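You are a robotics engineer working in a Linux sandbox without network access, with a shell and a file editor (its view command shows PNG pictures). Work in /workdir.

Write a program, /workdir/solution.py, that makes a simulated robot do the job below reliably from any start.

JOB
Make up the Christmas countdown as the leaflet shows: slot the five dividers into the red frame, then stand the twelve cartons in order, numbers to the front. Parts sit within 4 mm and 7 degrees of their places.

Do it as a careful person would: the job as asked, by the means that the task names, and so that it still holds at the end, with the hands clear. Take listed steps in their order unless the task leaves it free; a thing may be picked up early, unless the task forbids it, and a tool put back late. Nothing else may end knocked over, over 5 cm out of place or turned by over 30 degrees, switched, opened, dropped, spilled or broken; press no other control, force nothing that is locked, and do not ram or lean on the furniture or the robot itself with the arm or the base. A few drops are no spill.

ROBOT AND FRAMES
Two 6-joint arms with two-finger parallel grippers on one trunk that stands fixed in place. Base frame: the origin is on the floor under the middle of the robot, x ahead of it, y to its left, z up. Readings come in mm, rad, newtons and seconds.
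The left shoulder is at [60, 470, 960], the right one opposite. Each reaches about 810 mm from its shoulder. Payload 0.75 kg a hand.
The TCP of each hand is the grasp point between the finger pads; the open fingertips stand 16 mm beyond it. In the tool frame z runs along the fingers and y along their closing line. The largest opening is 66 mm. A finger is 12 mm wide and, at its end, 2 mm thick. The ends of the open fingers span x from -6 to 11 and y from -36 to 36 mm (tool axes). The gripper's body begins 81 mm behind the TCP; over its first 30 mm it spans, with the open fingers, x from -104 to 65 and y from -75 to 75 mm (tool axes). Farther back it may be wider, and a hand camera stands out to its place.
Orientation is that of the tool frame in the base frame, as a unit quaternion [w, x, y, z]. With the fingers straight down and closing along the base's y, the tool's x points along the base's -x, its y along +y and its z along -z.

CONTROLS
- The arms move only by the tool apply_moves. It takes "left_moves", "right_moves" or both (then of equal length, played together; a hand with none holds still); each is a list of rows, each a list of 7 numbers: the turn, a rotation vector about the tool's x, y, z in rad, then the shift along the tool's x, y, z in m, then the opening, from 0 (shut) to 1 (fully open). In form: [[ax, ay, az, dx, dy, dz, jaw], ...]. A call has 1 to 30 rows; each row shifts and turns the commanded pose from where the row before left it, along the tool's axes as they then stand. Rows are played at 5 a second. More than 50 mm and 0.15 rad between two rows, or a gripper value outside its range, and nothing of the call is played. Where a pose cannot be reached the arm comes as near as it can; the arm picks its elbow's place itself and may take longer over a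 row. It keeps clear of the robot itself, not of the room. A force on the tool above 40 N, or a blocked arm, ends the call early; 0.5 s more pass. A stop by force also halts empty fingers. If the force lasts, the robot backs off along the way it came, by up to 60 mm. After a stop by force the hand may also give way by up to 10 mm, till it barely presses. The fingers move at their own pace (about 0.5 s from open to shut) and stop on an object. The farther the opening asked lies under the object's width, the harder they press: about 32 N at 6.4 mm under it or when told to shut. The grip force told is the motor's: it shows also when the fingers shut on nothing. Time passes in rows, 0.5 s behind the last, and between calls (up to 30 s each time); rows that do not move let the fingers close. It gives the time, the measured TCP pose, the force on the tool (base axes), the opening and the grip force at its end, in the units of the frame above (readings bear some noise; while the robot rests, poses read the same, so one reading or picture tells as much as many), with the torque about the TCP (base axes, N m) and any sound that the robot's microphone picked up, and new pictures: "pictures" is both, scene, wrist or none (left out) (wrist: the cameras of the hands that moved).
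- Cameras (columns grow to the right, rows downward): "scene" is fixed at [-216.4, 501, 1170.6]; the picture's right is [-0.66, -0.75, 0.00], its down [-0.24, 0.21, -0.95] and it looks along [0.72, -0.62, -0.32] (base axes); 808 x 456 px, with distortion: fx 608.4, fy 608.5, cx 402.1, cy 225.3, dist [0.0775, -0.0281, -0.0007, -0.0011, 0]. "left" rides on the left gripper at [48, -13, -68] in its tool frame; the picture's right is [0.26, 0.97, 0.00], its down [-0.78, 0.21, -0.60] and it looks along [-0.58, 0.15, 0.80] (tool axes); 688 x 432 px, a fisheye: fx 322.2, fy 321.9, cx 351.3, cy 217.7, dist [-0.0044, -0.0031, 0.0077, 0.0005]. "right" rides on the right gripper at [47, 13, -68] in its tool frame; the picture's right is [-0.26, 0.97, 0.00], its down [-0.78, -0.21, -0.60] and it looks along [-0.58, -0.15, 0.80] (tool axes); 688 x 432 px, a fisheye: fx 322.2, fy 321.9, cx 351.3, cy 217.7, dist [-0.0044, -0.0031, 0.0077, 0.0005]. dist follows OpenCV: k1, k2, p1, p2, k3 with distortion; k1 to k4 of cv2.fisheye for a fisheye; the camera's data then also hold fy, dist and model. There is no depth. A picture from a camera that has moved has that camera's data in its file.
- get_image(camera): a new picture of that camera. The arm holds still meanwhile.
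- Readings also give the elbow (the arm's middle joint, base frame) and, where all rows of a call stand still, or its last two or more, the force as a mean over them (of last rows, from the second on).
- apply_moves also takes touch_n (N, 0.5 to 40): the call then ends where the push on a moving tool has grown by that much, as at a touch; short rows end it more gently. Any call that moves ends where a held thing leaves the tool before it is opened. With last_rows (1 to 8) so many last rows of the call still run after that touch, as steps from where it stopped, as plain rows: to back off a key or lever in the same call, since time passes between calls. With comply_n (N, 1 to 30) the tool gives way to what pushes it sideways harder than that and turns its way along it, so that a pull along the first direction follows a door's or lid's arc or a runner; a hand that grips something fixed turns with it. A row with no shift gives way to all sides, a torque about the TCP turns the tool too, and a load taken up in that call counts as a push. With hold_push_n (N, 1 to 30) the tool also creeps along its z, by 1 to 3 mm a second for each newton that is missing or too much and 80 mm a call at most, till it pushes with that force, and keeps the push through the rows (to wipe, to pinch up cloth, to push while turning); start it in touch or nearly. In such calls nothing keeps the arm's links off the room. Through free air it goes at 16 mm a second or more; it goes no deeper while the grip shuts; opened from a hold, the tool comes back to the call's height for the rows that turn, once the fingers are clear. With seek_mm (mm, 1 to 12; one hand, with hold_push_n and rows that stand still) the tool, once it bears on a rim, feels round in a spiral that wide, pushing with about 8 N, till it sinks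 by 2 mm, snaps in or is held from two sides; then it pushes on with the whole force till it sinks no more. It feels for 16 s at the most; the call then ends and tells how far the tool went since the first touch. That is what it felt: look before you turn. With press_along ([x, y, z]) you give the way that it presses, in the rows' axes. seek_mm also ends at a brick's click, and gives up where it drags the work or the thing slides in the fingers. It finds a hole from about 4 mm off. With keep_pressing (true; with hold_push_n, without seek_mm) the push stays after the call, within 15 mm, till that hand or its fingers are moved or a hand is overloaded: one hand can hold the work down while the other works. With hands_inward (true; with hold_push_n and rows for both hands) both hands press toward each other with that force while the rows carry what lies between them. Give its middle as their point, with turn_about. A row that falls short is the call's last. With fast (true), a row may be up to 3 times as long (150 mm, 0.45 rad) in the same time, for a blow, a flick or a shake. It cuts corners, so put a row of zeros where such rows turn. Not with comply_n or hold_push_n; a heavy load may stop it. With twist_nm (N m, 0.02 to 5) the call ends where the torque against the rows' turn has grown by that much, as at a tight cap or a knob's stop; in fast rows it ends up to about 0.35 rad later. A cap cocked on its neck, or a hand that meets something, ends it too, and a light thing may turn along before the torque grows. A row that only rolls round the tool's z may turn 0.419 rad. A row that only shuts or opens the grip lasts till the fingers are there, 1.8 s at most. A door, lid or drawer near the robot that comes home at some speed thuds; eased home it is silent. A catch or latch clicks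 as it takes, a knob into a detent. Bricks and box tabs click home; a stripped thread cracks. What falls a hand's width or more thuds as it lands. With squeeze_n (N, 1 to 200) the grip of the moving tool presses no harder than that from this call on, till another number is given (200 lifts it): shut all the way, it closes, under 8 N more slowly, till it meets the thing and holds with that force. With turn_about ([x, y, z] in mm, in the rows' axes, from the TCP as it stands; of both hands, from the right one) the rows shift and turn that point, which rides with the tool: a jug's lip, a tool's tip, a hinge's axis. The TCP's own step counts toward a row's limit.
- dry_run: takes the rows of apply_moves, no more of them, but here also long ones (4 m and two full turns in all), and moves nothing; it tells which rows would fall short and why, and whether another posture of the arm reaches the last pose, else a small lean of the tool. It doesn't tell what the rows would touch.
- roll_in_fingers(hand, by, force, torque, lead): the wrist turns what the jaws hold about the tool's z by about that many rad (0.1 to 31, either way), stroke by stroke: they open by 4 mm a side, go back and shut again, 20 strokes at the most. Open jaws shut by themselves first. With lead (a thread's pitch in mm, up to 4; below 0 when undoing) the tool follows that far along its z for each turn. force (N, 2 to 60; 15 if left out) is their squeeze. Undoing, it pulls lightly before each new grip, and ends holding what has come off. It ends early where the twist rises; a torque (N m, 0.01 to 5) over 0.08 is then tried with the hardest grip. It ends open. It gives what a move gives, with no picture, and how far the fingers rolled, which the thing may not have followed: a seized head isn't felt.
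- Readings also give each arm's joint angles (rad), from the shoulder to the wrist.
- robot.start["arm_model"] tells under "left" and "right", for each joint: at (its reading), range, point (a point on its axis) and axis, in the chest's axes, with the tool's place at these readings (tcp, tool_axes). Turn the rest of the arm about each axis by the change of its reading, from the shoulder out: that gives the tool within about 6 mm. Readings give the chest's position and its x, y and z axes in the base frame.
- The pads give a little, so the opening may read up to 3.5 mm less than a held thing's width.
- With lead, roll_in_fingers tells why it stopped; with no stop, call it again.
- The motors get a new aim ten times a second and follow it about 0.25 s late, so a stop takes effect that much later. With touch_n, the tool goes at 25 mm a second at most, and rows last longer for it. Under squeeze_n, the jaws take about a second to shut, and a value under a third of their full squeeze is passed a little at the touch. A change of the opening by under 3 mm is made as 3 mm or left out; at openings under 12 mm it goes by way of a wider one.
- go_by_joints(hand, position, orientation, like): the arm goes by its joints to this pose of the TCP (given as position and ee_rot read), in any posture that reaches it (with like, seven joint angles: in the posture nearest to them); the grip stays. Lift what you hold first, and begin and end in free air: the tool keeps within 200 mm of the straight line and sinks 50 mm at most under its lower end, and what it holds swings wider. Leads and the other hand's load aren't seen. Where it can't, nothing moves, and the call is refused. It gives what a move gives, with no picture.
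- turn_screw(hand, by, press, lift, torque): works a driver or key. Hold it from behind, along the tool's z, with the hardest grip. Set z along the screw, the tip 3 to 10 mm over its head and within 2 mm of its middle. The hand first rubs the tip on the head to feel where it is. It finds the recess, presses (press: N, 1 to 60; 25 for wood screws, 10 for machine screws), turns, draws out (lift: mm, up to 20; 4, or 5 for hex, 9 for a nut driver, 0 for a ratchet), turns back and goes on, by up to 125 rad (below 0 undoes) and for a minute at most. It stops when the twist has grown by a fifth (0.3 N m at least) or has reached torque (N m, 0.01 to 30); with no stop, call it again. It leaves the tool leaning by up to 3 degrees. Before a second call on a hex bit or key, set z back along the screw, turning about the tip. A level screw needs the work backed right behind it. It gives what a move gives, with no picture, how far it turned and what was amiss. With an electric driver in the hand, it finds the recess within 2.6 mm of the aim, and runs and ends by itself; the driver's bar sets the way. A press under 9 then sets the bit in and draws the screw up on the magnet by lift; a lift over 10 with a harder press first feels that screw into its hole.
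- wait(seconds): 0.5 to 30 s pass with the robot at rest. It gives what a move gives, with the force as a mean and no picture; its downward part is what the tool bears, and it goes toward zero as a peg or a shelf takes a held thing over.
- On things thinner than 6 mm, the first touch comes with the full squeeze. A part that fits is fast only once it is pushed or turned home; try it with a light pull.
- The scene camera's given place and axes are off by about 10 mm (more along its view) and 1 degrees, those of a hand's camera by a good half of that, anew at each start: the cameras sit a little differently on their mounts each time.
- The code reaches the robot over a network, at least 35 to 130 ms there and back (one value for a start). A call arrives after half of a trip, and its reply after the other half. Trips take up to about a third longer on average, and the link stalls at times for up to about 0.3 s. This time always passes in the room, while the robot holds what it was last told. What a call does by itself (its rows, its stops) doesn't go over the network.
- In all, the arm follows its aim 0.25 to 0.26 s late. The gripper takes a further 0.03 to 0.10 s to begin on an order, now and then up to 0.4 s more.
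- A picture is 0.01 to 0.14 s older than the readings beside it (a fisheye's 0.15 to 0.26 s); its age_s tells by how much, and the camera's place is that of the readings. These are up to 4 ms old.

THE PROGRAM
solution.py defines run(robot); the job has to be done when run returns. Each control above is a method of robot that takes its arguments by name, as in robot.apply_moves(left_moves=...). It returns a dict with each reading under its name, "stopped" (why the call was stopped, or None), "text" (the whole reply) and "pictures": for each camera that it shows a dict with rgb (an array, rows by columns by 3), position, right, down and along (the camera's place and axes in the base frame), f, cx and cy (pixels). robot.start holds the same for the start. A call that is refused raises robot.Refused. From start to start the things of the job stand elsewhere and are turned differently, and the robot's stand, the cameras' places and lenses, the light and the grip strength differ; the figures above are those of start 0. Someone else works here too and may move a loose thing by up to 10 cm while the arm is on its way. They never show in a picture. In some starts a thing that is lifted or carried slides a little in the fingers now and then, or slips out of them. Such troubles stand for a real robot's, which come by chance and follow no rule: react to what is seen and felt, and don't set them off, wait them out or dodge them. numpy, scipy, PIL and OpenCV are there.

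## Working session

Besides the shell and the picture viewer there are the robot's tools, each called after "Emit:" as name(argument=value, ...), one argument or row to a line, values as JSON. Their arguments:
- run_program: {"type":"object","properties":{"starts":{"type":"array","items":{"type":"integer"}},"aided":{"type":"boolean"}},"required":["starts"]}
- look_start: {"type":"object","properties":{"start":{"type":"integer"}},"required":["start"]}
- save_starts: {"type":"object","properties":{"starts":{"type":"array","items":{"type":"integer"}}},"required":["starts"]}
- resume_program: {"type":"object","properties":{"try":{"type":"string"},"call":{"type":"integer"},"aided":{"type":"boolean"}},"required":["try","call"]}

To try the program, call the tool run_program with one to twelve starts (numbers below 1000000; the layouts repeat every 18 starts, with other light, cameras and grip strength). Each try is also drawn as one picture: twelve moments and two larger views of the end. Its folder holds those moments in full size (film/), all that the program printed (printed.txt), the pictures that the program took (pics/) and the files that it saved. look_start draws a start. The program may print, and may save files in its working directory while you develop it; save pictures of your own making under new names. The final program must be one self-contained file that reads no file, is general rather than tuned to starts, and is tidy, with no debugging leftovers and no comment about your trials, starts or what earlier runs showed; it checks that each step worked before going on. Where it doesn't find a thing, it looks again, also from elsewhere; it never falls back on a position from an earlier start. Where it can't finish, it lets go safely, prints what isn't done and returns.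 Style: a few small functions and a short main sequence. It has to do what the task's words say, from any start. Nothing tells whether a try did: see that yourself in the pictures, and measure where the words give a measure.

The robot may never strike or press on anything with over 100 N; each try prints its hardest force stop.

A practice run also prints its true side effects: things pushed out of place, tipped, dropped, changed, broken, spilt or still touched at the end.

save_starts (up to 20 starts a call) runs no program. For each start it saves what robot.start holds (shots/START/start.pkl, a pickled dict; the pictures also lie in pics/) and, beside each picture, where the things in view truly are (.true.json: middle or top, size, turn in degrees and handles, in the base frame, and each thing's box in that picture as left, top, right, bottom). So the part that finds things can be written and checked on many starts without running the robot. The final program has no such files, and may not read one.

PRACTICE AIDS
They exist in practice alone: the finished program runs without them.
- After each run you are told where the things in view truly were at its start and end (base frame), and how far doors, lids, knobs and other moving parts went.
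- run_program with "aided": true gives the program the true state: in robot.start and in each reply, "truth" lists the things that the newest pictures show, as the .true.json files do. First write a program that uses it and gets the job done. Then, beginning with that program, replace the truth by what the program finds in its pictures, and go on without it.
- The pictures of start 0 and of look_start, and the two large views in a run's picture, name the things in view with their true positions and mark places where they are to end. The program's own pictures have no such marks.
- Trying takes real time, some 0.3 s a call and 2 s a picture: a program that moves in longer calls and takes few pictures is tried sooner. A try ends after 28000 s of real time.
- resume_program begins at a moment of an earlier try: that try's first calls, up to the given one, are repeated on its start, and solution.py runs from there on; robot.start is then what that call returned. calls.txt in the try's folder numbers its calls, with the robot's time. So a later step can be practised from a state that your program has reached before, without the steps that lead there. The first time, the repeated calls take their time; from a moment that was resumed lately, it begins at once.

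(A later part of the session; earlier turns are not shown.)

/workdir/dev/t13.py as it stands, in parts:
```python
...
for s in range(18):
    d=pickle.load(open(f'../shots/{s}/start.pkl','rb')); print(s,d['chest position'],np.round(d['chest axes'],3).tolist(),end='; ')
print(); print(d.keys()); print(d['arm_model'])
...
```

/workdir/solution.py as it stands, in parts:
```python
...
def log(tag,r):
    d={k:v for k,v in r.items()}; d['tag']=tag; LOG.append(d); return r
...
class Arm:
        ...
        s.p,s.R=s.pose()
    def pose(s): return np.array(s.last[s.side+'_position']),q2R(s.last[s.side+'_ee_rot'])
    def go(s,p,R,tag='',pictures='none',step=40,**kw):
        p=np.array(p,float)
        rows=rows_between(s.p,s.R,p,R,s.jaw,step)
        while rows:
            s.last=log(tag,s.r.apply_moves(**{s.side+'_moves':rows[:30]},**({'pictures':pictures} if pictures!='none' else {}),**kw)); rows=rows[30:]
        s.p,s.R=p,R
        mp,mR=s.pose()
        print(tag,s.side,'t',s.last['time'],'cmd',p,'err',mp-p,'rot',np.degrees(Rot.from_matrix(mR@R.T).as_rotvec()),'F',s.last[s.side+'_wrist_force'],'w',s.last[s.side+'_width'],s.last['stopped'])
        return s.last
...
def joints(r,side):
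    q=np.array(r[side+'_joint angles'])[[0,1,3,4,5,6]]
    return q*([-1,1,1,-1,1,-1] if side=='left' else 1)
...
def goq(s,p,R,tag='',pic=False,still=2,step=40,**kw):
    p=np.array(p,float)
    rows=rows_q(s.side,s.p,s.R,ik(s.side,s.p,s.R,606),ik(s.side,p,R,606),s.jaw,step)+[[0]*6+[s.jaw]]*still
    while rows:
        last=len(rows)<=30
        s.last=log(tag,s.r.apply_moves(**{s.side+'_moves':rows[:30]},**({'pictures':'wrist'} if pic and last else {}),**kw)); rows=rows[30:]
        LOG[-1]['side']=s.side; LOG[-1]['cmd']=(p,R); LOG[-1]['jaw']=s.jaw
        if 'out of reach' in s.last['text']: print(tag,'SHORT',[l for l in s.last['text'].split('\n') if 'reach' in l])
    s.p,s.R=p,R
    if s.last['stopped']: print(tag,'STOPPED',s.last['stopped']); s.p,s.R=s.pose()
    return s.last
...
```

```bash
cd /workdir/dev && df -h /workdir | tail -1 && cat > main.py <<'E'
"""Make up the Christmas countdown: five dividers into the red frame, then twelve cartons in order.

Poses are 4x4 matrices in millimetres. The kit's axes have their origin on the mat under the middle
of the frame, x away from the robot and z up. Everything is found by fitting edge models to the
pictures of the hand cameras; the frame is the landmark by which the arms are calibrated.
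"""
import functools
import itertools

import cv2
import numpy as np
from numpy.linalg import inv, norm, solve
from scipy.ndimage import gaussian_filter1d
from scipy.optimize import linear_sum_assignment
from scipy.spatial import ConvexHull, cKDTree
from scipy.spatial.transform import Rotation

RANDOM = np.random.default_rng(0)


# ---------------------------------------------------------------- poses

def pose(turn=(0, 0, 0), shift=(0, 0, 0)):
    matrix = np.eye(4)
    matrix[:3, :3] = cv2.Rodrigues(np.array(turn, float))[0]
    matrix[:3, 3] = shift
    return matrix


def step(change):
    """The pose made by a rotation vector and a shift."""
    return pose(change[:3], change[3:])


def gap(start, end):
    """The rotation vector and shift from one pose to another, in the first one's axes."""
    between = inv(start) @ end
    return np.r_[cv2.Rodrigues(between[:3, :3])[0].ravel(), between[:3, 3]]


def carry(place, points):
    return np.asarray(points) @ place[:3, :3].T + place[:3, 3]


def standing(x, y, z=0, yaw=0):
    return pose((0, 0, np.radians(yaw)), (x, y, z))


def raised(place, height):
    return pose(shift=(0, 0, height)) @ place


def spread(tilt, yaw, across, up):
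    """A pose's covariance, from its standard deviations in degrees and millimetres."""
    return np.diag(np.r_[np.radians([tilt, tilt, yaw]), across, across, up] ** 2)


def slopes(function, at):
    """The derivative of a vector function."""
    here = function(at)
    return np.transpose([(function(at + change) - here) / 1e-4 for change in 1e-4 * np.eye(len(at))])


DOWN = pose((0, np.pi, 0))


# ---------------------------------------------------------------- shapes

class Shape:
    """Points along a body's edges and the convex lumps that it fills. A solid is two matching loops."""

    def __init__(self, solids, lines=(), spacing=2.5):
        self.lumps = [np.vstack(solid) for solid in solids]
        self.planes = [np.unique(ConvexHull(lump).equations.round(5), axis=0) for lump in self.lumps]
        lines = list(lines)
        for first, second in solids:
            lines += [*ring(first), *ring(second), *zip(first, second)]
        points, ways = [], []
        for start, end in np.array(lines, float):
            count = max(1, int(norm(end - start) / spacing))
            points += [start + (end - start) * (k + .5) / count for k in range(count)]
            ways += [(end - start) / norm(end - start)] * count
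        self.points, self.ways = np.array(points), np.array(ways)

    def blocks(self, place, margin):
        """The planes that bound the lumps when the body is at this place."""
        return [(planes - (0, 0, 0, margin)) @ inv(place) for planes in self.planes]


def ring(loop):
    return zip(loop, np.roll(loop, 1, axis=0))


def loop_at(x, outline):
    return np.array([(x, y, z) for y, z in outline], float)


def plate(outline, half=1.5):
    return loop_at(-half, outline), loop_at(half, outline)


def box(x, y, z):
    return [loop_at(side, [(y[0], z[0]), (y[0], z[1]), (y[1], z[1]), (y[1], z[0])]) for side in x]


def crosswise(solid):
    return [loop[:, [1, 0, 2]] for loop in solid]


def notches(places, rim, root, flare=1.6):
    side = np.array([(1.9 + flare, rim), (1.9, rim + 2.7 * np.sign(root - rim)), (1.9, root)])
    return [corner + (place, 0) for place in places for corner in [*side * (-1, 1), *side[::-1]]]


def frame_shape():
    def walls(half, away, places):
        def outline(end, floor):
            return [(-end, floor), (-end, 29), *notches(places, 29, 16), (end, 29), (end, floor)]
        return [(loop_at(side * away, outline(half, 0)), loop_at(side * (away - 3.1), outline(half - 3.1, 3)))
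                for side in (-1, 1)]
    corners = np.array([(-1, -1, 1), (-1, 1, 1), (1, 1, 1), (1, -1, 1)])
    floor = corners * (64.6, 85.6, 0), corners * (61.5, 82.5, 3)
    return Shape([*walls(85.6, 64.6, (-42, 0, 42)), *map(crosswise, walls(64.6, 85.6, (-21, 21))), floor])


def divider_shape(half, upper, lower):
    end = np.array([(half, 26), (half, 13.2), (half - 8.2, 13.2), (half - 8.2, 2), (half - 10.2, 0)])
    bottom = notches(lower, 0, 13.2, flare=.5)[::-1]
    return Shape([plate([*notches(upper, 26, 12.5), *end, *bottom, *end[::-1] * (-1, 1)])])


def on_roof(side, down, along):
    """Points on one face of a carton's roof, by their distance from the ridge and from the middle."""
    return np.c_[side * (1.5 + .7625 * down), along, 46 - .647 * down]


def carton_shape():
    body = plate([(1.5, 46), (18, 32), (18, 0), (-18, 0), (-18, 32), (-1.5, 46)], 18)
    turns = np.linspace(0, 2 * np.pi, 24, endpoint=False)
    discs = [line for side in (-1, 1) for line in ring(on_roof(side, 11 + 10.7 * np.cos(turns), 10.7 * np.sin(turns)))]
    return Shape([crosswise(body), box((-1.5, 1.5), (-18, 18), (46, 58))], discs)


@functools.cache
def hand_shape(width):
    """The fingers at an opening, the gripper's body and the two camera housings, in the tool's axes."""
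    tip = np.array([(-.6, 0, 16), (9.3, 0, 16), (9.3, 2, 16), (-.6, 2, 16)])
    root = np.array([(-26, 7, -53), (21.5, 5.5, -40), (20.8, 27.3, -42), (-20, 27, -42)])
    finger = [(tip, root), box((-26, 28.5), (6, 28), (-90, -44))]
    fingers = [[(loop + (0, width / 2, 0)) * (1, side, 1) for loop in solid] for solid in finger for side in (-1, 1)]
    body = [box((-36, 36), (-78, 78), (-110, -72)), box((46, 68), (-28, 28), (-100, -74)),
            box((-116, -60), (-32, 32), (-138, -86))]
    return Shape(fingers + body, spacing=5)


def finger_edges(width):
    """The sharp edges of the fingers, by which a camera learns where it sits."""
    lines = np.array([[(-.6, 0, 16), (-19.5, 5.2, -35.8)], [(-.6, 0, 16), (9.3, 0, 16)],
                      [(9.2, 2.1, 16), (17.9, 21, -27.5)]]) + (0, width / 2, 0)
    return Shape([], [*lines, *lines * (1, -1, 1)], spacing=1.5)


FRAME, CARTON = frame_shape(), carton_shape()
LONG, SHORT = divider_shape(90, (-42, 0, 42), ()), divider_shape(69, (), (-21, 21))
STAND = Shape([box((-9.6, -2), (-18, 18), (0, 8.4)), box((2, 9.6), (-18, 18), (0, 8.4))])
FINGERTIP = np.array([4.3, 0, 16])
RIM, FLOOR = 29, 3


# ---------------------------------------------------------------- fitting shapes to a picture

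class View:
    """A fisheye picture with the camera's pose in the kit's axes and the fingers that block it."""

    def __init__(self, picture, camera, fingers):
        self.image = cv2.GaussianBlur(picture["rgb"].astype(np.float32), (0, 0), .6)
        self.focal = np.array([picture["f"], picture["fy"]])
        self.centre = np.array([picture["cx"], picture["cy"]])
        self.lens = np.r_[picture["dist"][::-1], 1]
        self.camera, self.fingers = camera, fingers

    def pixels(self, points):
        radius = np.hypot(points[..., :1], points[..., 1:2]) + 1e-9
        angle = np.minimum(np.arctan2(radius, points[..., 2:]), 1.5)
        return points[..., :2] * (angle * np.polyval(self.lens, angle ** 2) / radius) * self.focal + self.centre

    def rays(self, pixels):
        """Directions through pixels, without the lens's slight distortion."""
        flat = (pixels - self.centre) / self.focal
        angle = norm(flat, axis=-1, keepdims=True)
        return np.concatenate([flat * np.sinc(angle / np.pi), np.cos(angle)], axis=-1)

    def inside(self, pixels):
        size = np.array(self.image.shape[1::-1])
        return ((pixels > 3) & (pixels < size - 4)).all(-1) & (norm(pixels - size / 2, axis=-1) < 335)

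    def colours(self, pixels, blend=cv2.INTER_CUBIC):
        return cv2.remap(self.image, pixels.astype(np.float32), None, blend, borderMode=cv2.BORDER_REPLICATE)

    @functools.cached_property
    def clear(self):
        """A coarse mask of the pixels that show the table's side of the fingers."""
        rows, columns = self.image.shape[:2]
        pixels = np.stack(np.meshgrid(np.arange(0, columns, 4), np.arange(0, rows, 4)), -1)
        blocked = hidden(200 * self.rays(pixels).reshape(-1, 3), self.fingers).reshape(pixels.shape[:2])
        return cv2.erode((self.inside(pixels) & ~blocked).astype(np.float32), np.ones((3, 3)))


def hidden(points, blocks):
    """Which points, in a camera's axes, lie behind one of the convex blocks."""
    behind = np.zeros(len(points), bool)
    for planes in blocks:
        rate = planes[:, :3] @ points.T + 1e-9
        crossing = -planes[:, 3:] / rate
        behind |= np.where(rate < 0, crossing, 0).max(0) < np.where(rate < 0, 1, crossing).min(0)
    return behind


def visible_edges(view, shape, place, blocks):
    """Pixels and normals of a shape's visible edges, and how a change of its pose moves them."""
    points = carry(place, shape.points)
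    pixels = view.pixels(points)
    slope = np.stack([100 * (view.pixels(points + .01 * axis) - pixels) for axis in place[:3, :3].T], -1)
    along = np.einsum("nij,nj->ni", slope, shape.ways)
    length = norm(along, axis=1)
    keep = np.flatnonzero(view.inside(pixels) & (length * norm(points, axis=1) > .35 * view.focal[0]))
    keep = keep[~hidden(points[keep], blocks + shape.blocks(place, -.25))]
    normals = along[keep, ::-1] * (1, -1) / length[keep, None]
    pull = np.einsum("ni,nij->nj", normals, slope[keep])
    return pixels[keep], normals, np.c_[np.cross(shape.points[keep], pull), pull]


def contrast(view, pixels, normals, offsets):
    """The relative change of colour across each edge point, at offsets along its normal."""
    offsets = np.r_[2 * offsets[0] - offsets[1], offsets, 2 * offsets[-1] - offsets[-2]]
    spots = pixels[:, None] + offsets[:, None] * normals[:, None]
    along = normals[:, None, ::-1] * (1, -1)
    colour = sum(view.colours(spots + k * along) for k in (-1, 0, 1)) / 3
    change = norm(colour[:, 2:] - colour[:, :-2], axis=2) / (offsets[2] - offsets[0])
    return change / (colour[:, 1:-1].mean(2) + 25)


def search(score, doubt, rounds, tries):
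    """The best of random tries that close in on the highest score(tries, round)."""
    best = np.zeros(len(doubt))
    for number in range(rounds):
        batch = RANDOM.multivariate_normal(best, doubt, tries)
        top = batch[np.argsort(-score(batch, number))[:30]]
        best, doubt = top[:5].mean(0), 1.3 * np.cov(top.T)
    return best


def rough_fit(view, shape, place, doubt, blocks):
    """Move a shape, within its doubt, to where its edges lie on the most contrast."""
    while True:
        pixels, normals, effect = visible_edges(view, shape, place, blocks)
        reach = int(min(45, 2.5 * np.sqrt(((effect @ doubt) * effect).sum() / (len(effect) + 1))))
        if reach < 3 or len(pixels) < 20:
            return place
        some = RANDOM.permutation(len(pixels))[:350]
        strength = contrast(view, pixels[some], normals[some], np.arange(-reach - 3., reach + 4))
        strength = strength / (strength + .05)
        strength -= gaussian_filter1d(strength, 6)
        strength[:, [0, -1]] = 0
        blurs, rows = np.geomspace(max(1, reach / 9), .7, 5), np.arange(len(some))

        def score(batch, number):
            columns = np.rint(batch @ effect[some].T + reach + 3).astype(int).clip(0, 2 * reach + 6)
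            return gaussian_filter1d(strength, blurs[number])[rows, columns].mean(1)

        place, doubt = place @ step(search(score, doubt, 5, 60 * reach + 200)), doubt / 12


def nearest_edges(view, pixels, normals, reach):
    """How far along its normal each point finds an edge, and how clear that edge is."""
    offsets = np.arange(-reach - .5, reach + .6, .5)
    strength = contrast(view, pixels, normals, offsets)
    before, middle, after = strength[:, :-2], strength[:, 1:-1], strength[:, 2:]
    merit = (middle > before) * (middle >= after) * np.sqrt(middle) * np.exp(-1.4 * (offsets[1:-1] / reach) ** 2)
    best = np.arange(len(pixels)), merit.argmax(1)
    between = .25 * (before - after)[best] / np.minimum((before - 2 * middle + after)[best], -1e-9)
    found = merit[best] > 0
    return np.where(found, offsets[best[1] + 1] + between, reach), found * np.minimum(middle[best] / .1, 1)


def crowded(pixels, normals):
    """Which edge points have a parallel edge too close by to be told apart."""
    pairs = cKDTree(pixels).query_pairs(6, output_type="ndarray")
    first, second = pairs.T
    apart = abs(((pixels[first] - pixels[second]) * normals[first]).sum(1))
    parallel = abs((normals[first] * normals[second]).sum(1)) > .9
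    return np.isin(np.arange(len(pixels)), pairs[parallel & (apart > .5) & (apart < 3)])


def fit(view, shape, guess, doubt, blocks):
    """Fit a shape's pose in the camera's axes. Gives the pose, its covariance and the share of edges met."""
    place = rough_fit(view, shape, guess, doubt, blocks)
    for reach in (3, 2, 1.5):
        pixels, normals, effect = visible_edges(view, shape, place, blocks)
        if len(pixels) < 20:
            return guess, doubt, 0
        offsets, clarity = nearest_edges(view, pixels, normals, reach)
        trust = clarity * np.where(crowded(pixels, normals), .1, 1) * min(1, 300 / len(pixels))
        change, moved = np.zeros(6), gap(guess, place)
        for _ in range(5):
            weighted = effect.T * trust / (1 + (3 * (offsets - effect @ change) / reach) ** 2)
            left = inv(weighted @ effect + inv(doubt))
            change = left @ (weighted @ offsets - solve(doubt, moved))
        place = place @ step(change)
    met = np.minimum(3 * clarity, 1) * (abs(offsets - effect @ change) < .8)
    view.drawn = getattr(view, "drawn", []) + [(pixels + normals * (effect @ change)[:, None], met)]  #dev
    return place, left, met.sum() / (len(met) + 5)


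# ---------------------------------------------------------------- finding things

def frame_by_colour(view):
    """The frame's rough pose from the largest red patch in a view, or None."""
    colour = view.image[::4, ::4]
    hue, saturation, _ = cv2.split(cv2.cvtColor(colour, cv2.COLOR_RGB2HSV))
    red = (abs((hue + 190) % 360 - 180) < 22) & (saturation > .45) & (view.clear > 0)
    _, labels, stats, _ = cv2.connectedComponentsWithStats(red.astype(np.uint8))
    areas = np.r_[0, stats[1:, cv2.CC_STAT_AREA]]
    if areas.max() < 400:
        return None
    rays = view.rays(4 * np.argwhere(view.clear > 0)[:, ::-1])[::5]
    patch = (labels == areas.argmax())[view.clear > 0][::5]
    towards = view.camera[:3, :3] @ rays[patch].mean(0)
    middle = view.camera[:3, 3] + towards * np.sqrt(25000 / (80 * patch.sum())) * view.focal[0]
    hull = Shape([box((-64.6, 64.6), (-85.6, 85.6), (0, RIM))])

    def placed(change):
        return standing(*(middle + change[:3] - (0, 0, RIM / 2)), change[3])

    def score(batch, _):
        return np.array([(hidden(2000 * rays, hull.blocks(inv(view.camera) @ placed(change), 0)) == patch).mean()
                         for change in batch])

    return placed(search(score, np.diag([25., 25, 25, 10]) ** 2, 8, 200))


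CELL = 2
GROUND = np.stack(np.meshgrid(np.arange(-300, 180, CELL), np.arange(-470, 470, CELL), 0, indexing="ij"),
                  -1)[:, :, 0].astype(np.float32)


def level_edges(views, height):
    """Where the views agree on a level edge at this height: complex numbers of twice its direction."""
    total, weights = 0, .02
    for view in views:
        points = carry(inv(view.camera).astype(np.float32), GROUND + np.float32([0, 0, height]))
        pixels = view.pixels(points).astype(np.float32)
        weight = cv2.remap(view.clear, pixels / 4, None, cv2.INTER_NEAREST) * (200 / norm(points, axis=2)) ** 4
        colour = np.log(view.colours(pixels, cv2.INTER_LINEAR) + 25)
        way = cv2.Sobel(colour, -1, 1, 0) - 1j * cv2.Sobel(colour, -1, 0, 1)
        total = total + weight * (way ** 2).sum(2) / ((abs(way) ** 2).sum(2) + .3)
        weights = weights + weight
    edges = (total / weights).astype(np.complex64)
    return cv2.GaussianBlur(edges.real, (0, 0), .7) + 1j * cv2.GaussianBlur(edges.imag, (0, 0), .7)


def likely_places(edges_at, shape, count):
    """The poses on the mat at which a shape's level edges find the most support, the best first."""
    level = np.flatnonzero(abs(shape.ways[:, 2]) < .01)
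    level = level[::len(level) // 60]
    yaws = np.arange(-90, 90, 2 if shape is not CARTON else 10)
    best, best_yaw = np.full(GROUND.shape[:2], -1.), np.zeros(GROUND.shape[:2])
    for yaw in yaws:
        turn, support = standing(0, 0, 0, yaw), 0
        for (x, y, z), way in zip(carry(turn, shape.points[level]), carry(turn, shape.ways[level])):
            agreement = (edges_at(round(z)) * complex(way[0], -way[1]) ** 2).real
            support = support + np.roll(agreement, (-round(x / CELL), -round(y / CELL)), (0, 1))
        best_yaw[support > best] = yaw
        best = np.maximum(best, support)
    best[(abs(GROUND[..., :2]) < (75, 96)).all(2)] = -1
    for _ in range(count):
        top = np.unravel_index(best.argmax(), best.shape)
        place = standing(*GROUND[top], best_yaw[top])
        place_score = best[top] / len(level)  #dev
        DEV["support"] = place_score  #dev
        yield place
        best[(abs(carry(inv(place), GROUND)[..., :2]) < (24, 6 + shape.points[:, 1].max())).all(2)] = -1


def paint(view, place, blocks):
    """The colour of a carton's roof as a logarithm of its share of the white disc's, or None."""
    side = np.sign(inv(place)[0, 3] + 1e-9)
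    turns = np.linspace(0, 2 * np.pi, 20, endpoint=False)
    disc = on_roof(side, 11 + 8.7 * np.cos(turns), 8.7 * np.sin(turns))
    roof = on_roof(side, np.repeat([4, 8, 12, 16, 19], 2), np.tile([-14.5, 14.5], 5))
    samples = []
    for points in carry(place, disc), carry(place, roof):
        pixels = view.pixels(points)
        seen = view.inside(pixels) & ~hidden(points, blocks)
        if seen.mean() < .4:
            return None
        samples.append(view.colours(pixels[None, seen])[0].clip(1))
    return np.log(np.median(samples[1], axis=0) / np.percentile(samples[0], 70, axis=0))


# The leaflet's cartons 1 to 12 and the colours of their roofs, as paint() gives them.
PAINTS = {"red": (-.3, -1.6, -1.4), "cream": (-.05, -.12, -.35), "green": (-1.3, -.6, -1.1), "pink": (-.1, -.6, -.4),
          "teal": (-1.6, -.5, -.5), "gold": (-.2, -.45, -1.3), "white": (0, 0, 0), "blue": (-1.5, -1.1, -.45),
          "orange": (-.1, -.75, -1.6), "purple": (-.9, -1.4, -.5), "brown": (-.7, -1.1, -1.5), "grey": (-.6, -.55, -.5)}


# ---------------------------------------------------------------- the arms

LINKS = [(2, (0, 0, 0)), (1, (0, 0, 0)), (1, (59.5, 0, 300)), (2, (0, 0, 300)), (1, (0, 0, 0)), (2, (0, 0, 0))]
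UPPER_ARM, ELBOW_SET, FOREARM, HAND, REACH = np.hypot(59.5, 300), np.arctan2(59.5, 300), 300, 200, 599
JOINT_RANGE = np.array([(-2.5, -1.2, .3, -1.8, .3, -2.95), (2.5, 1.17, 2.9, 1.8, 2.1, 2.95)])
MOUNTS = {"left": pose((-.5438, -.4181, 1.2638), (47.5, -12.9, -68.4)),
          "right": pose((-.4478, -.5825, 1.7594), (47.8, 12.7, -67.1))}
FRICTION = np.array([1.5, 13, 7.3, 3.5, 3, 3.5]) / 1000
# An arm's errors: the base's pose, the joints' offsets and gains, the camera's mount and a local rest.
ERROR_SPREAD = np.r_[.01, .01, .1, 20, 20, 20, [.02] * 5, .04, .002, .02, .02, .01, .01, .002,
                     [.012] * 3, [6] * 3, [.001] * 3, [.3] * 3]


def forward(joints):
    """The tool's pose in the shoulder's axes."""
    place = np.eye(4)
    for angle, (axis, offset) in zip(joints, LINKS):
        place = place @ pose(np.eye(3)[axis] * angle, offset)
    return place @ pose(shift=(0, 0, HAND))


def backward(tool):
    """The joint angles, elbow up, that bring the tool as near as they can to a pose."""
    wrist = carry(tool, (0, 0, -HAND))
    bend = np.arccos(min(1, (wrist @ wrist - UPPER_ARM ** 2 - FOREARM ** 2) / (2 * UPPER_ARM * FOREARM)))
    waist = np.arctan2(wrist[1], wrist[0])
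    slant = np.arctan2(norm(wrist[:2]), wrist[2]) - np.arctan2(FOREARM * np.sin(bend), UPPER_ARM + FOREARM * np.cos(bend))
    rest = (pose((0, 0, waist)) @ pose((0, slant + bend, 0))).T @ tool
    return np.array([waist, slant - ELBOW_SET, bend + ELBOW_SET, np.arctan2(rest[1, 2], rest[0, 2]),
                     np.arccos(rest[2, 2]), np.arctan2(rest[2, 1], -rest[2, 0])])


class Interrupted(Exception):
    """Something is not as it was believed to be."""


class Arm:
    """One arm: what its readings mean in the kit's axes, and moves that make up for its joints' friction."""

    def __init__(self, robot, side):
        self.robot, self.side, self.sign = robot, side, 1 if side == "left" else -1
        self.shoulder = pose(shift=np.add(robot.start["chest position"], (60, 470 * self.sign, 0)))
        self.base = self.shoulder
        self.errors, self.doubt = np.zeros(len(ERROR_SPREAD)), np.diag(ERROR_SPREAD ** 2)
        self.fingers, self.finger_doubt = inv(MOUNTS[side]), spread(.4, .4, 5, 6)
        self.leads, self.ways, self.opening = np.outer([-1, 1], FRICTION), np.zeros(6), 66
        home = pose(shift=(240, 0, 70)) @ DOWN
        self.home = self.command = self.seen_at = backward(home)
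        home = self.shoulder @ home
        self.read(robot.go_by_joints(hand=side, position=home[:3, 3].tolist(), like=robot.start[side + "_joint angles"],
                                     orientation=np.roll(Rotation.from_matrix(home[:3, :3]).as_quat(), 1).tolist()))

    def read(self, reply):
        turn = Rotation.from_quat(np.roll(reply[self.side + "_ee_rot"], -1)).as_rotvec()
        self.joints = backward(inv(self.shoulder) @ pose(turn, reply[self.side + "_position"]))
        self.width = reply[self.side + "_width"]

    def camera(self, joints=None, errors=None):
        """The hand camera's true pose at these joint readings."""
        joints = self.joints if joints is None else joints
        base, offsets, gains, mount, rest = (self.errors if errors is None else errors).reshape(5, 6)
        true = joints + offsets + gains * (joints - (0, .5, 1.4, 0, 1, 0))
        return step(base) @ self.base @ forward(true) @ MOUNTS[self.side] @ step(mount + rest)

    def tool(self, joints=None):
        return self.camera(joints) @ self.fingers

    def reach(self, tool, pivot=None):
        """Joints for a true tool pose, tilted about the pivot as far as the arm's length demands."""
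        pivot = tool[:3, 3] if pivot is None else pivot
        base, error = step(self.errors[:6]) @ self.base, np.eye(4)
        for _ in range(4):
            wrist = carry(tool @ inv(error), (0, 0, -HAND))
            out = wrist - base[:3, 3]
            if norm(out) > REACH:
                axis = np.cross(out / norm(out), wrist - pivot) * (1, 1, 0)
                turn = axis / norm(axis) * min(.3, (norm(out) - REACH) / norm(axis))
                tool = pose(turn, pivot) @ pose(shift=-pivot) @ tool
            joints = backward(inv(base) @ tool @ inv(error))
            error = inv(base @ forward(joints)) @ self.tool(joints)
        return joints

    def calibrate(self, view, blocks):
        """Correct the arm's errors by the frame in a view. Gives how well the frame was seen."""
        keep = np.r_[np.ones(24), np.full(6, np.exp(-norm(self.joints - self.seen_at) / .25))]
        self.errors, self.seen_at = self.errors * keep, self.joints
        self.doubt = self.doubt * np.outer(keep, keep) + np.diag((1 - keep ** 2) * ERROR_SPREAD ** 2)

        def frame_from(start):
            return lambda errors: gap(start, inv(self.camera(errors=errors)))

        guess, errors = inv(self.camera()), self.errors
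        effect = slopes(frame_from(guess), errors)
        doubt = effect @ self.doubt @ effect.T
        found, left, quality = fit(view, FRAME, guess, doubt, blocks)
        note("frame", self.side, round(quality, 2), np.degrees(gap(inv(guess), inv(found))[:3]), gap(inv(guess), inv(found))[3:], "sd", np.sqrt(np.diag(doubt))[3:], np.sqrt(np.diag(left))[3:])  #dev
        if quality > .5:
            gain = self.doubt @ effect.T @ inv(doubt)
            for _ in range(3):
                errors = errors - gain @ frame_from(found)(errors)
            self.errors, self.doubt = errors, self.doubt - gain @ (doubt - left) @ gain.T
        view.camera = self.camera()
        return quality

    def find_fingers(self, view):
        found, left, quality = fit(view, finger_edges(self.width), self.fingers, self.finger_doubt, [])
        note("fingers", self.side, self.width, round(quality, 2), np.degrees(gap(inv(MOUNTS[self.side]), found)[:3]), gap(inv(MOUNTS[self.side]), found)[3:], np.sqrt(np.diag(left))[3:])  #dev
        if quality > .5:
            self.fingers, self.finger_doubt = found, left + spread(.02, .02, .1, .1)
        view.fingers = self.finger_blocks()

    def finger_blocks(self):
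        return hand_shape(round(self.width)).blocks(self.fingers, .8)[:4]

    def sag(self, joints):
        """How far gravity holds the joints beyond their command."""
        return np.array([0, .019 + .026 * (norm(forward(joints)[:2, 3]) / 500 - 1), .003, 0, .005, 0])

    def commands(self, path, pace):
        """Joint commands through the stops of a path; each joint is led by the lag of its direction."""
        start, commands = self.joints, [self.command]
        for end in path:
            moving = abs(end - start) > 5e-4
            self.ways = np.where(moving, np.sign(end - start), self.ways)
            lead = np.where(self.ways > 0, self.leads[1], self.leads[0])
            first, last = (np.where(moving, joints + lead - self.sag(joints), commands[-1]) for joints in (start, end))
            for count in itertools.count(2):
                stretch = first + np.outer(.5 - .5 * np.cos(np.linspace(0, np.pi, count)), last - first)
                rows = np.array([gap(*pair) for pair in itertools.pairwise(map(forward, stretch))])
                if norm(rows[:, :3], axis=1).max() < .14 and norm(rows[:, 3:], axis=1).max() < pace:
                    break
            start, commands = end, commands + list(stretch)
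        return commands

    def play(self, commands, **options):
        rows = [(gap(*pair) / (1, 1, 1, 1000, 1000, 1000)).tolist() + [self.opening / 66]
                for pair in itertools.pairwise(map(forward, commands))]
        reply = self.robot.apply_moves(**{self.side + "_moves": rows}, **options)
        self.read(reply)
        self.command = commands[-1]
        if reply["stopped"] or "out of reach" in reply["text"]:
            note("STOPPED", reply["text"])  #dev
            self.command = self.joints
            raise Interrupted(reply["stopped"] or "a pose was out of reach")
        return reply

    def move(self, path, pace=45, picture=False):
        """Go through the joint stops of a path, and take a picture at its end if asked."""
        before = path[-2] if len(path) > 1 else self.joints
        commands = self.commands(path, pace)
        commands += commands[-1:] * (2 if picture else 1)
        while len(commands) > 31:
            self.play(commands[:31])
            commands = commands[30:]
        reply = self.play(commands, **({"pictures": "wrist"} if picture else {}))
        if len(path):
            moved = np.flatnonzero(abs(path[-1] - before) > 5e-4)
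            self.leads[(self.ways[moved] > 0) * 1, moved] += .6 * (path[-1] - self.joints)[moved].clip(-.006, .006)
            note("   move", self.side, "want", 1000 * (path[-1] - before).clip(-.099, .099), "miss", 1000 * (self.joints - path[-1]), level=2)  #dev
        if picture:
            return View(reply["pictures"][self.side], self.camera(), self.finger_blocks())

    def grip(self, opening, **options):
        self.opening = opening
        self.play([self.command] * 3, **options)

    def steer(self, marks, targets, tolerance, tries):
        """Bring marks that ride with the camera to their targets, with as few joints as will do.

        Every joint that moves stops with some scatter, so the steps leave out those that gain too little.
        """
        def miss(joints):
            return ((carry(self.camera(joints), marks) - targets) * (1, 1, .3)).ravel()

        for _ in range(tries):
            now, effect, choices = miss(self.joints), slopes(miss, self.joints), []
            note("  steer", abs(now).max().round(2), now.reshape(-1, 3).mean(0), level=2)  #dev
            if abs(now).max() < tolerance:
                break
            for used in list(itertools.product((0, 1), repeat=6))[1:]:
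                part = effect * used
                change = -solve(part.T @ part + 400 * np.eye(6), part.T @ now)
                scatter = np.where(np.sign(change) == self.ways, .001, .0015) * norm(part, axis=0)
                choices.append((np.sum((now + part @ change) ** 2) + scatter @ scatter + 400 * change @ change, change))
            self.move([self.joints + min(choices, key=lambda choice: choice[0])[1]], pace=6)
        return abs(miss(self.joints)).max()


# ---------------------------------------------------------------- the table and what stands on it

class Thing:
    def __init__(self, name, shape, place=None, goal=None):
        self.name, self.shape, self.place, self.goal = name, shape, place, goal
        self.seated = False


class Relief:
    """A height map of what the hand must keep clear of."""
    CORNER = np.array([-500, -800])

    def __init__(self, things):
        self.heights = np.zeros((420, 800), np.float32)
        lumps = [carry(thing.place, lump) for thing in things for lump in thing.shape.lumps]
        for lump in sorted(lumps, key=lambda corners: corners[:, 2].max()):
            outline = cv2.convexHull(np.rint((lump[:, :2] - self.CORNER) / CELL * 16).astype(np.int32)[:, ::-1])
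            cv2.fillConvexPoly(self.heights, outline, lump[:, 2].max(), shift=4)
        self.heights = cv2.dilate(self.heights, np.ones((3, 3)))

    def clearance(self, points):
        cells = np.rint((points[:, :2] - self.CORNER) / CELL).astype(int).clip(0, np.subtract(self.heights.shape, 1))
        return (points[:, 2] - self.heights[cells[:, 0], cells[:, 1]]).min()


def view_pose(aim, distance, yaw=0, lean=0):
    """A tool pose whose camera has a point of the table in clear view under the fingers."""
    return standing(*aim, yaw) @ pose((0, np.radians(-lean), 0)) @ DOWN @ pose(shift=(-15 + distance / 8, 0, -distance))


class Bench:
    """The two arms and what is known of the things in front of them."""

    def __init__(self, robot):
        self.arms = [Arm(robot, "left"), Arm(robot, "right")]
        self.fixed, self.busy, self.held, self.in_hand = [], None, None, None
        self.parts = [Thing("long divider", LONG, goal=standing(x, 0, FLOOR)) for x in (21, -21)]
        self.parts += [Thing("short divider", SHORT, goal=standing(0, y, FLOOR, 90)) for y in (42, 0, -42)]
        self.parts += [Thing(f"carton {k + 1} ({colour})", CARTON, goal=standing(42 - k // 4 * 42, 63 - k % 4 * 42, FLOOR))
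                       for k, colour in enumerate(PAINTS)]

    def others(self, *left_out):
        return [thing for thing in self.fixed + self.parts if thing.place is not None and thing not in left_out]

    def blocks(self, view, *left_out):
        """All that can hide something in a view."""
        return view.fingers + [block for thing in self.others(*left_out)
                               for block in thing.shape.blocks(inv(view.camera) @ thing.place, .3)]

    def outline(self, arm, joints, opening):
        """Points on the hand and on what it holds."""
        points = carry(arm.tool(joints), hand_shape(opening).points)
        if self.held:
            return np.vstack([points, carry(arm.camera(joints) @ self.in_hand, self.held.shape.points)])
        return points

    def route(self, arm, joints):
        """Stops that lead up, over everything and down to the joints. The other arm makes way first."""
        if self.busy not in (None, arm):
            self.busy.move(self.route(self.busy, self.busy.home))
        self.busy, relief = arm, Relief(self.others(self.held))
        for height in range(110, 300, 20):
            ends = [end if arm.tool(end)[2, 3] > height else arm.reach(raised(arm.tool(end), height - arm.tool(end)[2, 3]))
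                    for end in (arm.joints, joints)]
            if min(relief.clearance(self.outline(arm, between, 66)) for between in np.linspace(*ends, 25)) > 12:
                break
        return [stop for last, stop in itertools.pairwise([arm.joints, *ends, joints]) if stop is not last]

    def look(self, arm, path=(), pace=45):
        """Follow a path, take a picture, and correct by it the held thing's pose and the arm."""
        view = arm.move(path, pace, picture=True)
        if self.held:
            self.held.place = view.camera @ self.in_hand
            doubt = np.diag([.07, .04, .04, .7, 2.5, 2.5]) ** 2
            found, left, quality = fit(view, self.held.shape, self.in_hand, doubt, self.blocks(view, self.held))
            note("in hand", round(quality, 2), np.degrees(gap(self.in_hand, found)[:3]), gap(self.in_hand, found)[3:], "sd", np.degrees(np.sqrt(np.diag(left))[:3]), np.sqrt(np.diag(left))[3:])  #dev
            if quality < .4:
                keep(view)  #dev
                raise Interrupted(f"{self.held.name} is not seen in the hand")
            self.in_hand, self.held.place = found, view.camera @ found
        view.quality = arm.calibrate(view, self.blocks(view, *self.fixed[:1]))
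        if self.held:
            self.held.place = view.camera @ self.in_hand
        keep(view)  #dev
        return view

    def see(self, view, thing, doubt, guess=None):
        """Fit a thing near its believed pose. Gives the pose found and how well it fits."""
        guess = inv(view.camera) @ (thing.place if guess is None else guess)
        found, _, quality = fit(view, thing.shape, guess, doubt, self.blocks(view, thing))
        note("see", thing.name, round(quality, 2), np.degrees(gap(guess, found)[:3]), gap(guess, found)[3:], level=DEV["see"])  #dev
        return view.camera @ found, quality

    def find_frame(self):
        """Look over the table for the frame, and make its rough pose the origin."""
        for y, distance, arm in itertools.product((0, 150, -150), (260, 320), self.arms):
            aim = (480, y, arm.shoulder[2, 3] - 200)
            view = arm.move([arm.reach(view_pose(aim, distance), np.array(aim))], picture=True)
            arm.find_fingers(view)
            frame = frame_by_colour(view)
            keep(view)  #dev
            note("frame by colour", None if frame is None else gap(np.eye(4), frame))  #dev
            if frame is not None:
                for each in self.arms:
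                    each.base = inv(frame) @ each.shoulder
                view.camera = arm.camera()
                if arm.calibrate(view, view.fingers) > .5:
                    self.busy = arm
                    return
            for each in self.arms:
                each.base = each.shoulder
            arm.move([arm.home])
        raise Interrupted("the red frame was not found")

    def add_furniture(self):
        """The frame, the room kept for the leaflet behind it, and the robot's own platform."""
        leaflet = Shape([box((150 + k * 20, 330), (-330, 330), (0, 55 * (k + 1))) for k in range(5)], spacing=100)
        platform = Shape([box((-200, 125), (-1200, 300), (-200, -125))], spacing=1000)
        self.fixed = [Thing("frame", FRAME, np.eye(4)), Thing("leaflet", leaflet, np.eye(4)),
                      Thing("platform", platform, step(self.busy.errors[:6]) @ self.busy.base @ pose(shift=(0, 0, 0) if self.busy.sign > 0 else (0, 940, 0)))]

    def tour(self, arm, stops):
        """Views from a list of (aim, distance, yaw, lean), given for the left arm and mirrored for the right."""
        for (x, y), distance, yaw, lean in stops:
            aim = np.array([x, y * arm.sign, 20.])
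            joints = arm.reach(view_pose(aim, distance, yaw * arm.sign, lean), aim)
            if (abs(joints - JOINT_RANGE.mean(0)) < np.ptp(JOINT_RANGE, axis=0) / 2).all():
                yield self.look(arm, self.route(arm, joints))
            else: note("skipped", x, y, distance, yaw, lean, joints)  #dev

    def calibrate(self):
        """Learn both arms' errors and the places of their fingers from views of the frame."""
        stops = [((0, 0), 230, 0, 0), ((0, 0), 160, 0, 25), ((0, 0), 170, -90, 35), ((0, 20), 150, -90, 15),
                 ((0, 0), 170, -45, 25), ((0, 20), 150, 90, -40), ((0, 0), 170, 45, -10)]
        views = []
        for arm in self.arms:
            for view, opening in zip(self.tour(arm, stops), itertools.cycle((50, 66))):
                arm.find_fingers(view)
                arm.opening = opening
                views.append(view)
            arm.opening = 66
        return views

    def survey(self, views=()):
        """Look over the whole mat and find every part that is not yet in its place."""
        stops = [((-150, 50), 190, 0, 10), ((-150, 220), 190, 0, 0), ((0, 300), 210, 0, 0), ((30, 170), 210, 0, 10),
                 ((10, 170), 200, -80, 15), ((10, 290), 200, -80, 5), ((-130, 160), 200, -80, 5)]
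        views = [*views, *(view for arm in sorted(self.arms, key=lambda arm: arm is not self.busy)
                           for view in self.tour(arm, stops))]
        self.take_stock(views)

    def take_stock(self, views):
        edges_at = functools.cache(functools.partial(level_edges, views))
        loose = [part for part in self.parts if not part.seated]
        for part in loose:
            part.place = None
        for shape in (CARTON, LONG, SHORT):
            wanted = [part for part in loose if part.shape is shape]
            found = []
            for place in likely_places(edges_at, shape, len(wanted) + 4) if wanted else ():
                trial = Thing("trial", shape, place)
                nearest = sorted(views, key=lambda view: -self.sight(view, trial))[:3]
                fits = [self.see(view, trial, spread(.3, 4, 2, .7)) for view in nearest]
                trial.place, quality = max(fits, key=lambda result: result[1])
                colours = [paint(view, inv(view.camera) @ trial.place, self.blocks(view)) for view in nearest]
                colours = [colour for colour in colours if colour is not None]
                note("candidate", gap(np.eye(4), trial.place)[3:], round(np.degrees(gap(np.eye(4), trial.place)[2])), "support %.2f" % DEV["support"], np.array([q for _, q in fits]), np.median(colours, axis=0) if colours and shape is CARTON else "")  #dev
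                if quality > .55 and (colours or shape is not CARTON) and not self.overlaps(trial, found):
                    trial.colour = np.median(colours, axis=0) if shape is CARTON else None
                    found.append(trial)
            self.assign(wanted, found[:len(wanted)])

    def sight(self, view, thing):
        """How large the unhidden edges of a thing appear in a view."""
        place = inv(view.camera) @ thing.place
        return len(visible_edges(view, thing.shape, place, view.fingers)[0]) / norm(place[:3, 3])

    def overlaps(self, thing, found):
        relief = Relief([other for other in self.others() + found if other.shape is not STAND])
        return relief.clearance(carry(thing.place, thing.shape.points * (.6, .8, 1))) < -12

    def assign(self, wanted, found):
        """Give each part the found thing that suits it: cartons by colour, dividers by nearness."""
        paints = dict(zip(self.parts[5:], PAINTS.values()))
        costs = np.array([[norm(thing.colour - paints[part]) if part in paints else
                           norm(thing.place[:3, 3] - part.goal[:3, 3]) ** 2 for thing in found] for part in wanted])
        for row, column in zip(*linear_sum_assignment(costs.reshape(len(wanted), len(found)))):
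            wanted[row].place = found[column].place
            note("assigned", wanted[row].name, robot_frame(self, wanted[row].place), round(costs[row, column], 2))  #dev


def run(robot):
    bench = Bench(robot)
    bench.find_frame()
    bench.add_furniture()
    views = bench.calibrate()
    bench.survey(views)
E
cat > shim.py <<'E'


# ---- development shim
import pickle, time, traceback, sys
np.set_printoptions(precision=2, suppress=True, linewidth=200)
DEV = dict(level=2, see=3, calls=0, views=[], log=[], t=0)
def note(*a, level=1):
    if level <= DEV["level"]: print("[%d %.0f]" % (DEV["calls"], DEV["t"]), *a)
def keep(view):
    view.call = DEV["calls"]; DEV["views"].append(view.__dict__)
    for old in DEV["views"][:-40]: old.pop("image", None) if False else None
def robot_frame(bench, place):
    arm = bench.arms[0]; T = arm.shoulder @ inv(step(arm.errors[:6]) @ arm.base) @ place
    return T[:3, 3].round(1), round(float(np.degrees(np.arctan2(T[1, 0], T[0, 0]))), 1)
class Recorder:
    def __init__(s, robot): s.robot = robot; s.start = robot.start; s.Refused = robot.Refused; s.save("start", {}, robot.start)
    def save(s, name, kw, r):
        d = dict(r); DEV["t"] = r.get("time", DEV["t"])
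        if d.get("pictures"): d["pictures"] = {k: {a: b for a, b in p.items() if a != "rgb"} for k, p in d["pictures"].items()}
        if r.get("truth"): DEV["truth"] = r["truth"]
        DEV["log"].append((name, kw, d))
    def __getattr__(s, name):
        def call(**kw):
            r = getattr(s.robot, name)(**kw); DEV["calls"] += 1; s.save(name, kw, r); return r
        return call
_run = run
def run(robot):
    t0 = time.time(); c0 = time.process_time()
    try: _run(Recorder(robot))
    except Exception: traceback.print_exc(file=sys.stdout)
    print("real", round(time.time() - t0), "cpu", round(time.process_time() - c0), "calls", DEV["calls"], "sim", DEV["t"])
    if not DEV.get("replay"):
        pickle.dump(dict(log=DEV["log"], views=[{k: v for k, v in d.items() if k not in ("image", "clear")} for d in DEV["views"]]), open("log.pkl", "wb"))
E
cat > build.py <<'E'
import sys,re
src=open('/workdir/dev/main.py').read()
if len(sys.argv)>1 and sys.argv[1]=='final':
    out=''.join(l for l in src.splitlines(True) if not l.rstrip().endswith('#dev'))
else:
    out=src+open('/workdir/dev/shim.py').read()
    if len(sys.argv)>1: out=out.replace('\n_run = run\n','\n'+open(sys.argv[1]).read()+'\n_run = run\n')
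open('/workdir/solution.py','w').write(out)
compile(out,'solution.py','exec')
E
python build.py && cd .. && python - <<'E'
import time; t=time.time()
from solution import *
print(time.time()-t,[len(s.points) for s in (FRAME,CARTON,LONG,SHORT,hand_shape(24),finger_edges(66))])
import pickle
d=pickle.load(open('shots/0/start.pkl','rb'));print({k:v for k,v in d['pictures']['left'].items() if k!='rgb'})
q=np.array([.3,.4,1.2,.3,1,-2]);print(backward(forward(q)))
E
```

```text
/dev/vda        252G  1.9G   80G   3% /
0.6348860263824463 [1824, 318, 396, 312, 762, 148]
{'position': array([ 270.4,  139.2, 1125.1]), 'right': array([-0.25,  0.97,  0.01]), 'down': array([0.78, 0.2 , 0.59]), 'along': array([ 0.57,  0.16, -0.81]), 'f': 322.2, 'cx': 351.3, 'cy': 217.7, 'fy': 321.9, 'dist': array([-0.  , -0.  ,  0.01,  0.  ]), 'model': 'fisheye', 'age_s': 0.164}
[ 0.3  0.4  1.2  0.3  1.  -2. ]
```

```bash
cd /workdir/dev && python - <<'E'
s=open('main.py').read()
s=s.replace('''        self.fixed, self.busy, self.held, self.in_hand = [], None, None, None
''','''        self.frame = Thing("frame", FRAME, np.eye(4))
        self.fixed, self.busy, self.held, self.in_hand = [self.frame], None, None, None
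''')
s=s.replace("self.blocks(view, *self.fixed[:1])","self.blocks(view, self.frame)")
a=s.index('    def add_furniture'); b=s.index('    def tour')
s=s[:a]+'''    def add_furniture(self):
        """Keep the hands off the leaflet behind the frame and off the robot's own platform."""
        leaflet = Shape([box((150 + k * 20, 330), (-330, 330), (0, 55 * (k + 1))) for k in range(5)], spacing=100)
        platform = Shape([box((-200, 125), (-1200, 300), (-200, -125))], spacing=1000)
        left = self.arms[0]
        self.fixed += [Thing("leaflet", leaflet, np.eye(4)), Thing("platform", platform, step(left.errors[:6]) @ left.base)]

'''+s[b:]
s=s.replace('''    bench.add_furniture()
    views = bench.calibrate()
''','''    views = bench.calibrate()
    bench.add_furniture()
''')
open('main.py','w').write(s)
E
python build.py
```

```text
(no output)
```

Emit:
run_program(
  starts=[0],
)

```text
start 0: the program ran to its end; ended at 110 s after 35 calls; force stops 0; side effects: none; picture: runs/007_start0/film.png
truly, at the start (base frame, mm): long divider middle [433.0, -20.0, 759.0], turned -90.0 degrees; long divider middle [378.0, -20.0, 759.0], turned -90.0 degrees; short divider middle [443.0, 205.0, 759.0], turned -90.0 degrees; short divider middle [383.0, 205.0, 759.0], turned -90.0 degrees; short divider middle [423.0, -245.0, 759.0], turned -90.0 degrees; red favor carton middle [634.0, -331.0, 775.0], turned 142.0 degrees; cream favor carton middle [549.0, 128.0, 775.0], turned -71.0 degrees; green favor carton middle [538.0, -245.0, 775.0], turned -78.0 degrees; pink favor carton middle [623.0, 205.0, 775.0], turned -94.0 degrees; teal favor carton middle [623.0, -170.0, 775.0], turned -81.0 degrees; gold favor carton middle [538.0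, 280.0, 775.0], turned -104.0 degrees; white favor carton middle [623.0, 130.0, 775.0], turned -85.0 degrees; blue favor carton middle [538.0, -320.0, 775.0], turned -98.0 degrees; orange favor carton middle [538.0, 205.0, 775.0], turned -78.0 degrees; purple favor carton middle [538.0, -170.0, 775.0], turned -94.0 degrees; brown favor carton middle [641.0, 266.0, 775.0], turned 25.0 degrees
truly, at the end (base frame, mm): long divider middle [433.0, -20.0, 759.0], turned -90.0 degrees; long divider middle [378.0, -20.0, 759.0], turned -90.0 degrees; short divider middle [443.0, 205.0, 759.0], turned -90.0 degrees; short divider middle [383.0, 205.0, 759.0], turned -90.0 degrees; short divider middle [423.0, -245.0, 759.0], turned -90.0 degrees; red favor carton middle [634.0, -331.0, 775.0], turned 142.0 degrees; cream favor carton middle [549.0, 128.0, 775.0], turned -71.0 degrees; green favor carton middle [538.0, -245.0, 775.0], turned -78.0 degrees; pink favor carton middle [623.0, 205.0, 775.0], turned -94.0 degrees; teal favor carton middle [623.0, -170.0, 775.0], turned -81.0 degrees; gold favor carton middle [538.0, 280.0, 775.0], turned -104.0 degrees; white favor carton middle [623.0, 130.0, 775.0], turned -85.0 degrees; blue favor carton middle [538.0, -320.0, 775.0], turned -98.0 degrees; orange favor carton middle [538.0, 205.0, 775.0], turned -78.0 degrees; purple favor carton middle [538.0, -170.0, 775.0], turned -94.0 degrees; brown favor carton middle [641.0, 266.0, 775.0], turned 25.0 degrees
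0.01] 0 support 0.31 [0.71 0.41 0.48] [-0.02 -0.02 -0.03]
[35 110] candidate [-243.99  276.47   -0.45] 0 support 0.30 [0.51 0.45 0.44] [-0.01 -0.01 -0.  ]
[35 110] candidate [-139.7   -22.65   -0.37] 1 support 0.30 [0.5  0.44 0.43] [-0.05 -0.05 -0.05]
[35 110] candidate [-153.26  267.86    0.02] -1 support 0.30 [0.55 0.51 0.36] [-0.27 -0.17 -0.03]
[35 110] candidate [-233.  -176.4    0.2] 0 support 0.30 [0.39 0.41 0.41] [-0.11 -0.08 -0.05]
[35 110] candidate [-226.99 -280.17   -0.06] -2 support 0.29 [0.36 0.24 0.33] [-0.05 -0.06 -0.05]
[35 110] candidate [-150.04  -46.58    0.33] -1 support 0.29 [0.49 0.48 0.37] [-0.22 -0.33 -0.12]
[35 110] candidate [-220.91  180.14   -0.01] 0 support 0.28 [0.53 0.56 0.31] [-0.02 -0.03 -0.03]
[35 110] assigned carton 2 (cream) (array([369.5, 172.4, 733.5]), 0.6) 0.34
[35 110] assigned carton 4 (pink) (array([385.1, 230.2, 733.5]), -0.0) 0.62
[35 110] assigned carton 7 (white) (array([384.8, 269.1, 733.2]), 0.3) 0.04
[35 110] assigned carton 12 (grey) (array([436.9, 231.7, 734.7]), -0.3) 0.53
[35 110] candidate [-210.94 -248.88    0.08] -1 support 0.53 [0.48 0.91 0.53] 
[35 110] candidate [-216.46 -149.66    0.01] 0 support 0.45 [0.51 0.4  0.53] 
[35 110] candidate [-241.46  220.17   -0.16] -1 support 0.45 [0.63 0.14 0.27] 
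[35 110] candidate [-246.27 -283.17    0.14] 0 support 0.41 [0.78 0.54 0.51] 
[35 110] candidate [-244.23 -378.24    0.03] -1 support 0.38 [0.55 0.79 0.  ] 
[35 110] candidate [-242.19 -182.01   -0.  ] -1 support 0.37 [0.74 0.51 0.39] 
[35 110] assigned long divider (array([ 380.8, -256.6,  736.6]), -0.5) 115745.15
[35 110] assigned long divider (array([ 345.6, -291. ,  736. ]), -0.3) 130937.79
[35 110] candidate [-219.02 -221.17    0.17] -2 support 0.50 [0.57 0.51 0.57] 
[35 110] candidate [-216.09 -146.13   -0.13] -1 support 0.47 [0.54 0.29 0.52] 
[35 110] candidate [-242.82  265.88    0.01] 2 support 0.44 [0.59 0.53 0.57] 
[35 110] candidate [-205.56  241.76   -0.  ] 0 support 0.44 [0.   0.56 0.  ] 
[35 110] candidate [-214.86 -298.9     0.02] 2 support 0.43 [0.34 0.39 0.56] 
[35 110] candidate [-128.39 -235.39    0.03] -1 support 0.41 [0.65 0.3  0.28] 
[35 110] candidate [-245.54 -214.28   -0.02] -1 support 0.40 [0.82 0.45 0.39] 
[35 110] assigned short divider (array([347.3, 258. , 732.4]), 1.8) 109088.18
[35 110] assigned short divider (array([ 372.7, -228.9,  736.3]), -1.9) 96894.64
[35 110] assigned short divider (array([ 463.3, -242.9,  738.5]), -0.5) 53889.76
real 82 cpu 10 calls 35 sim 110.2
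```

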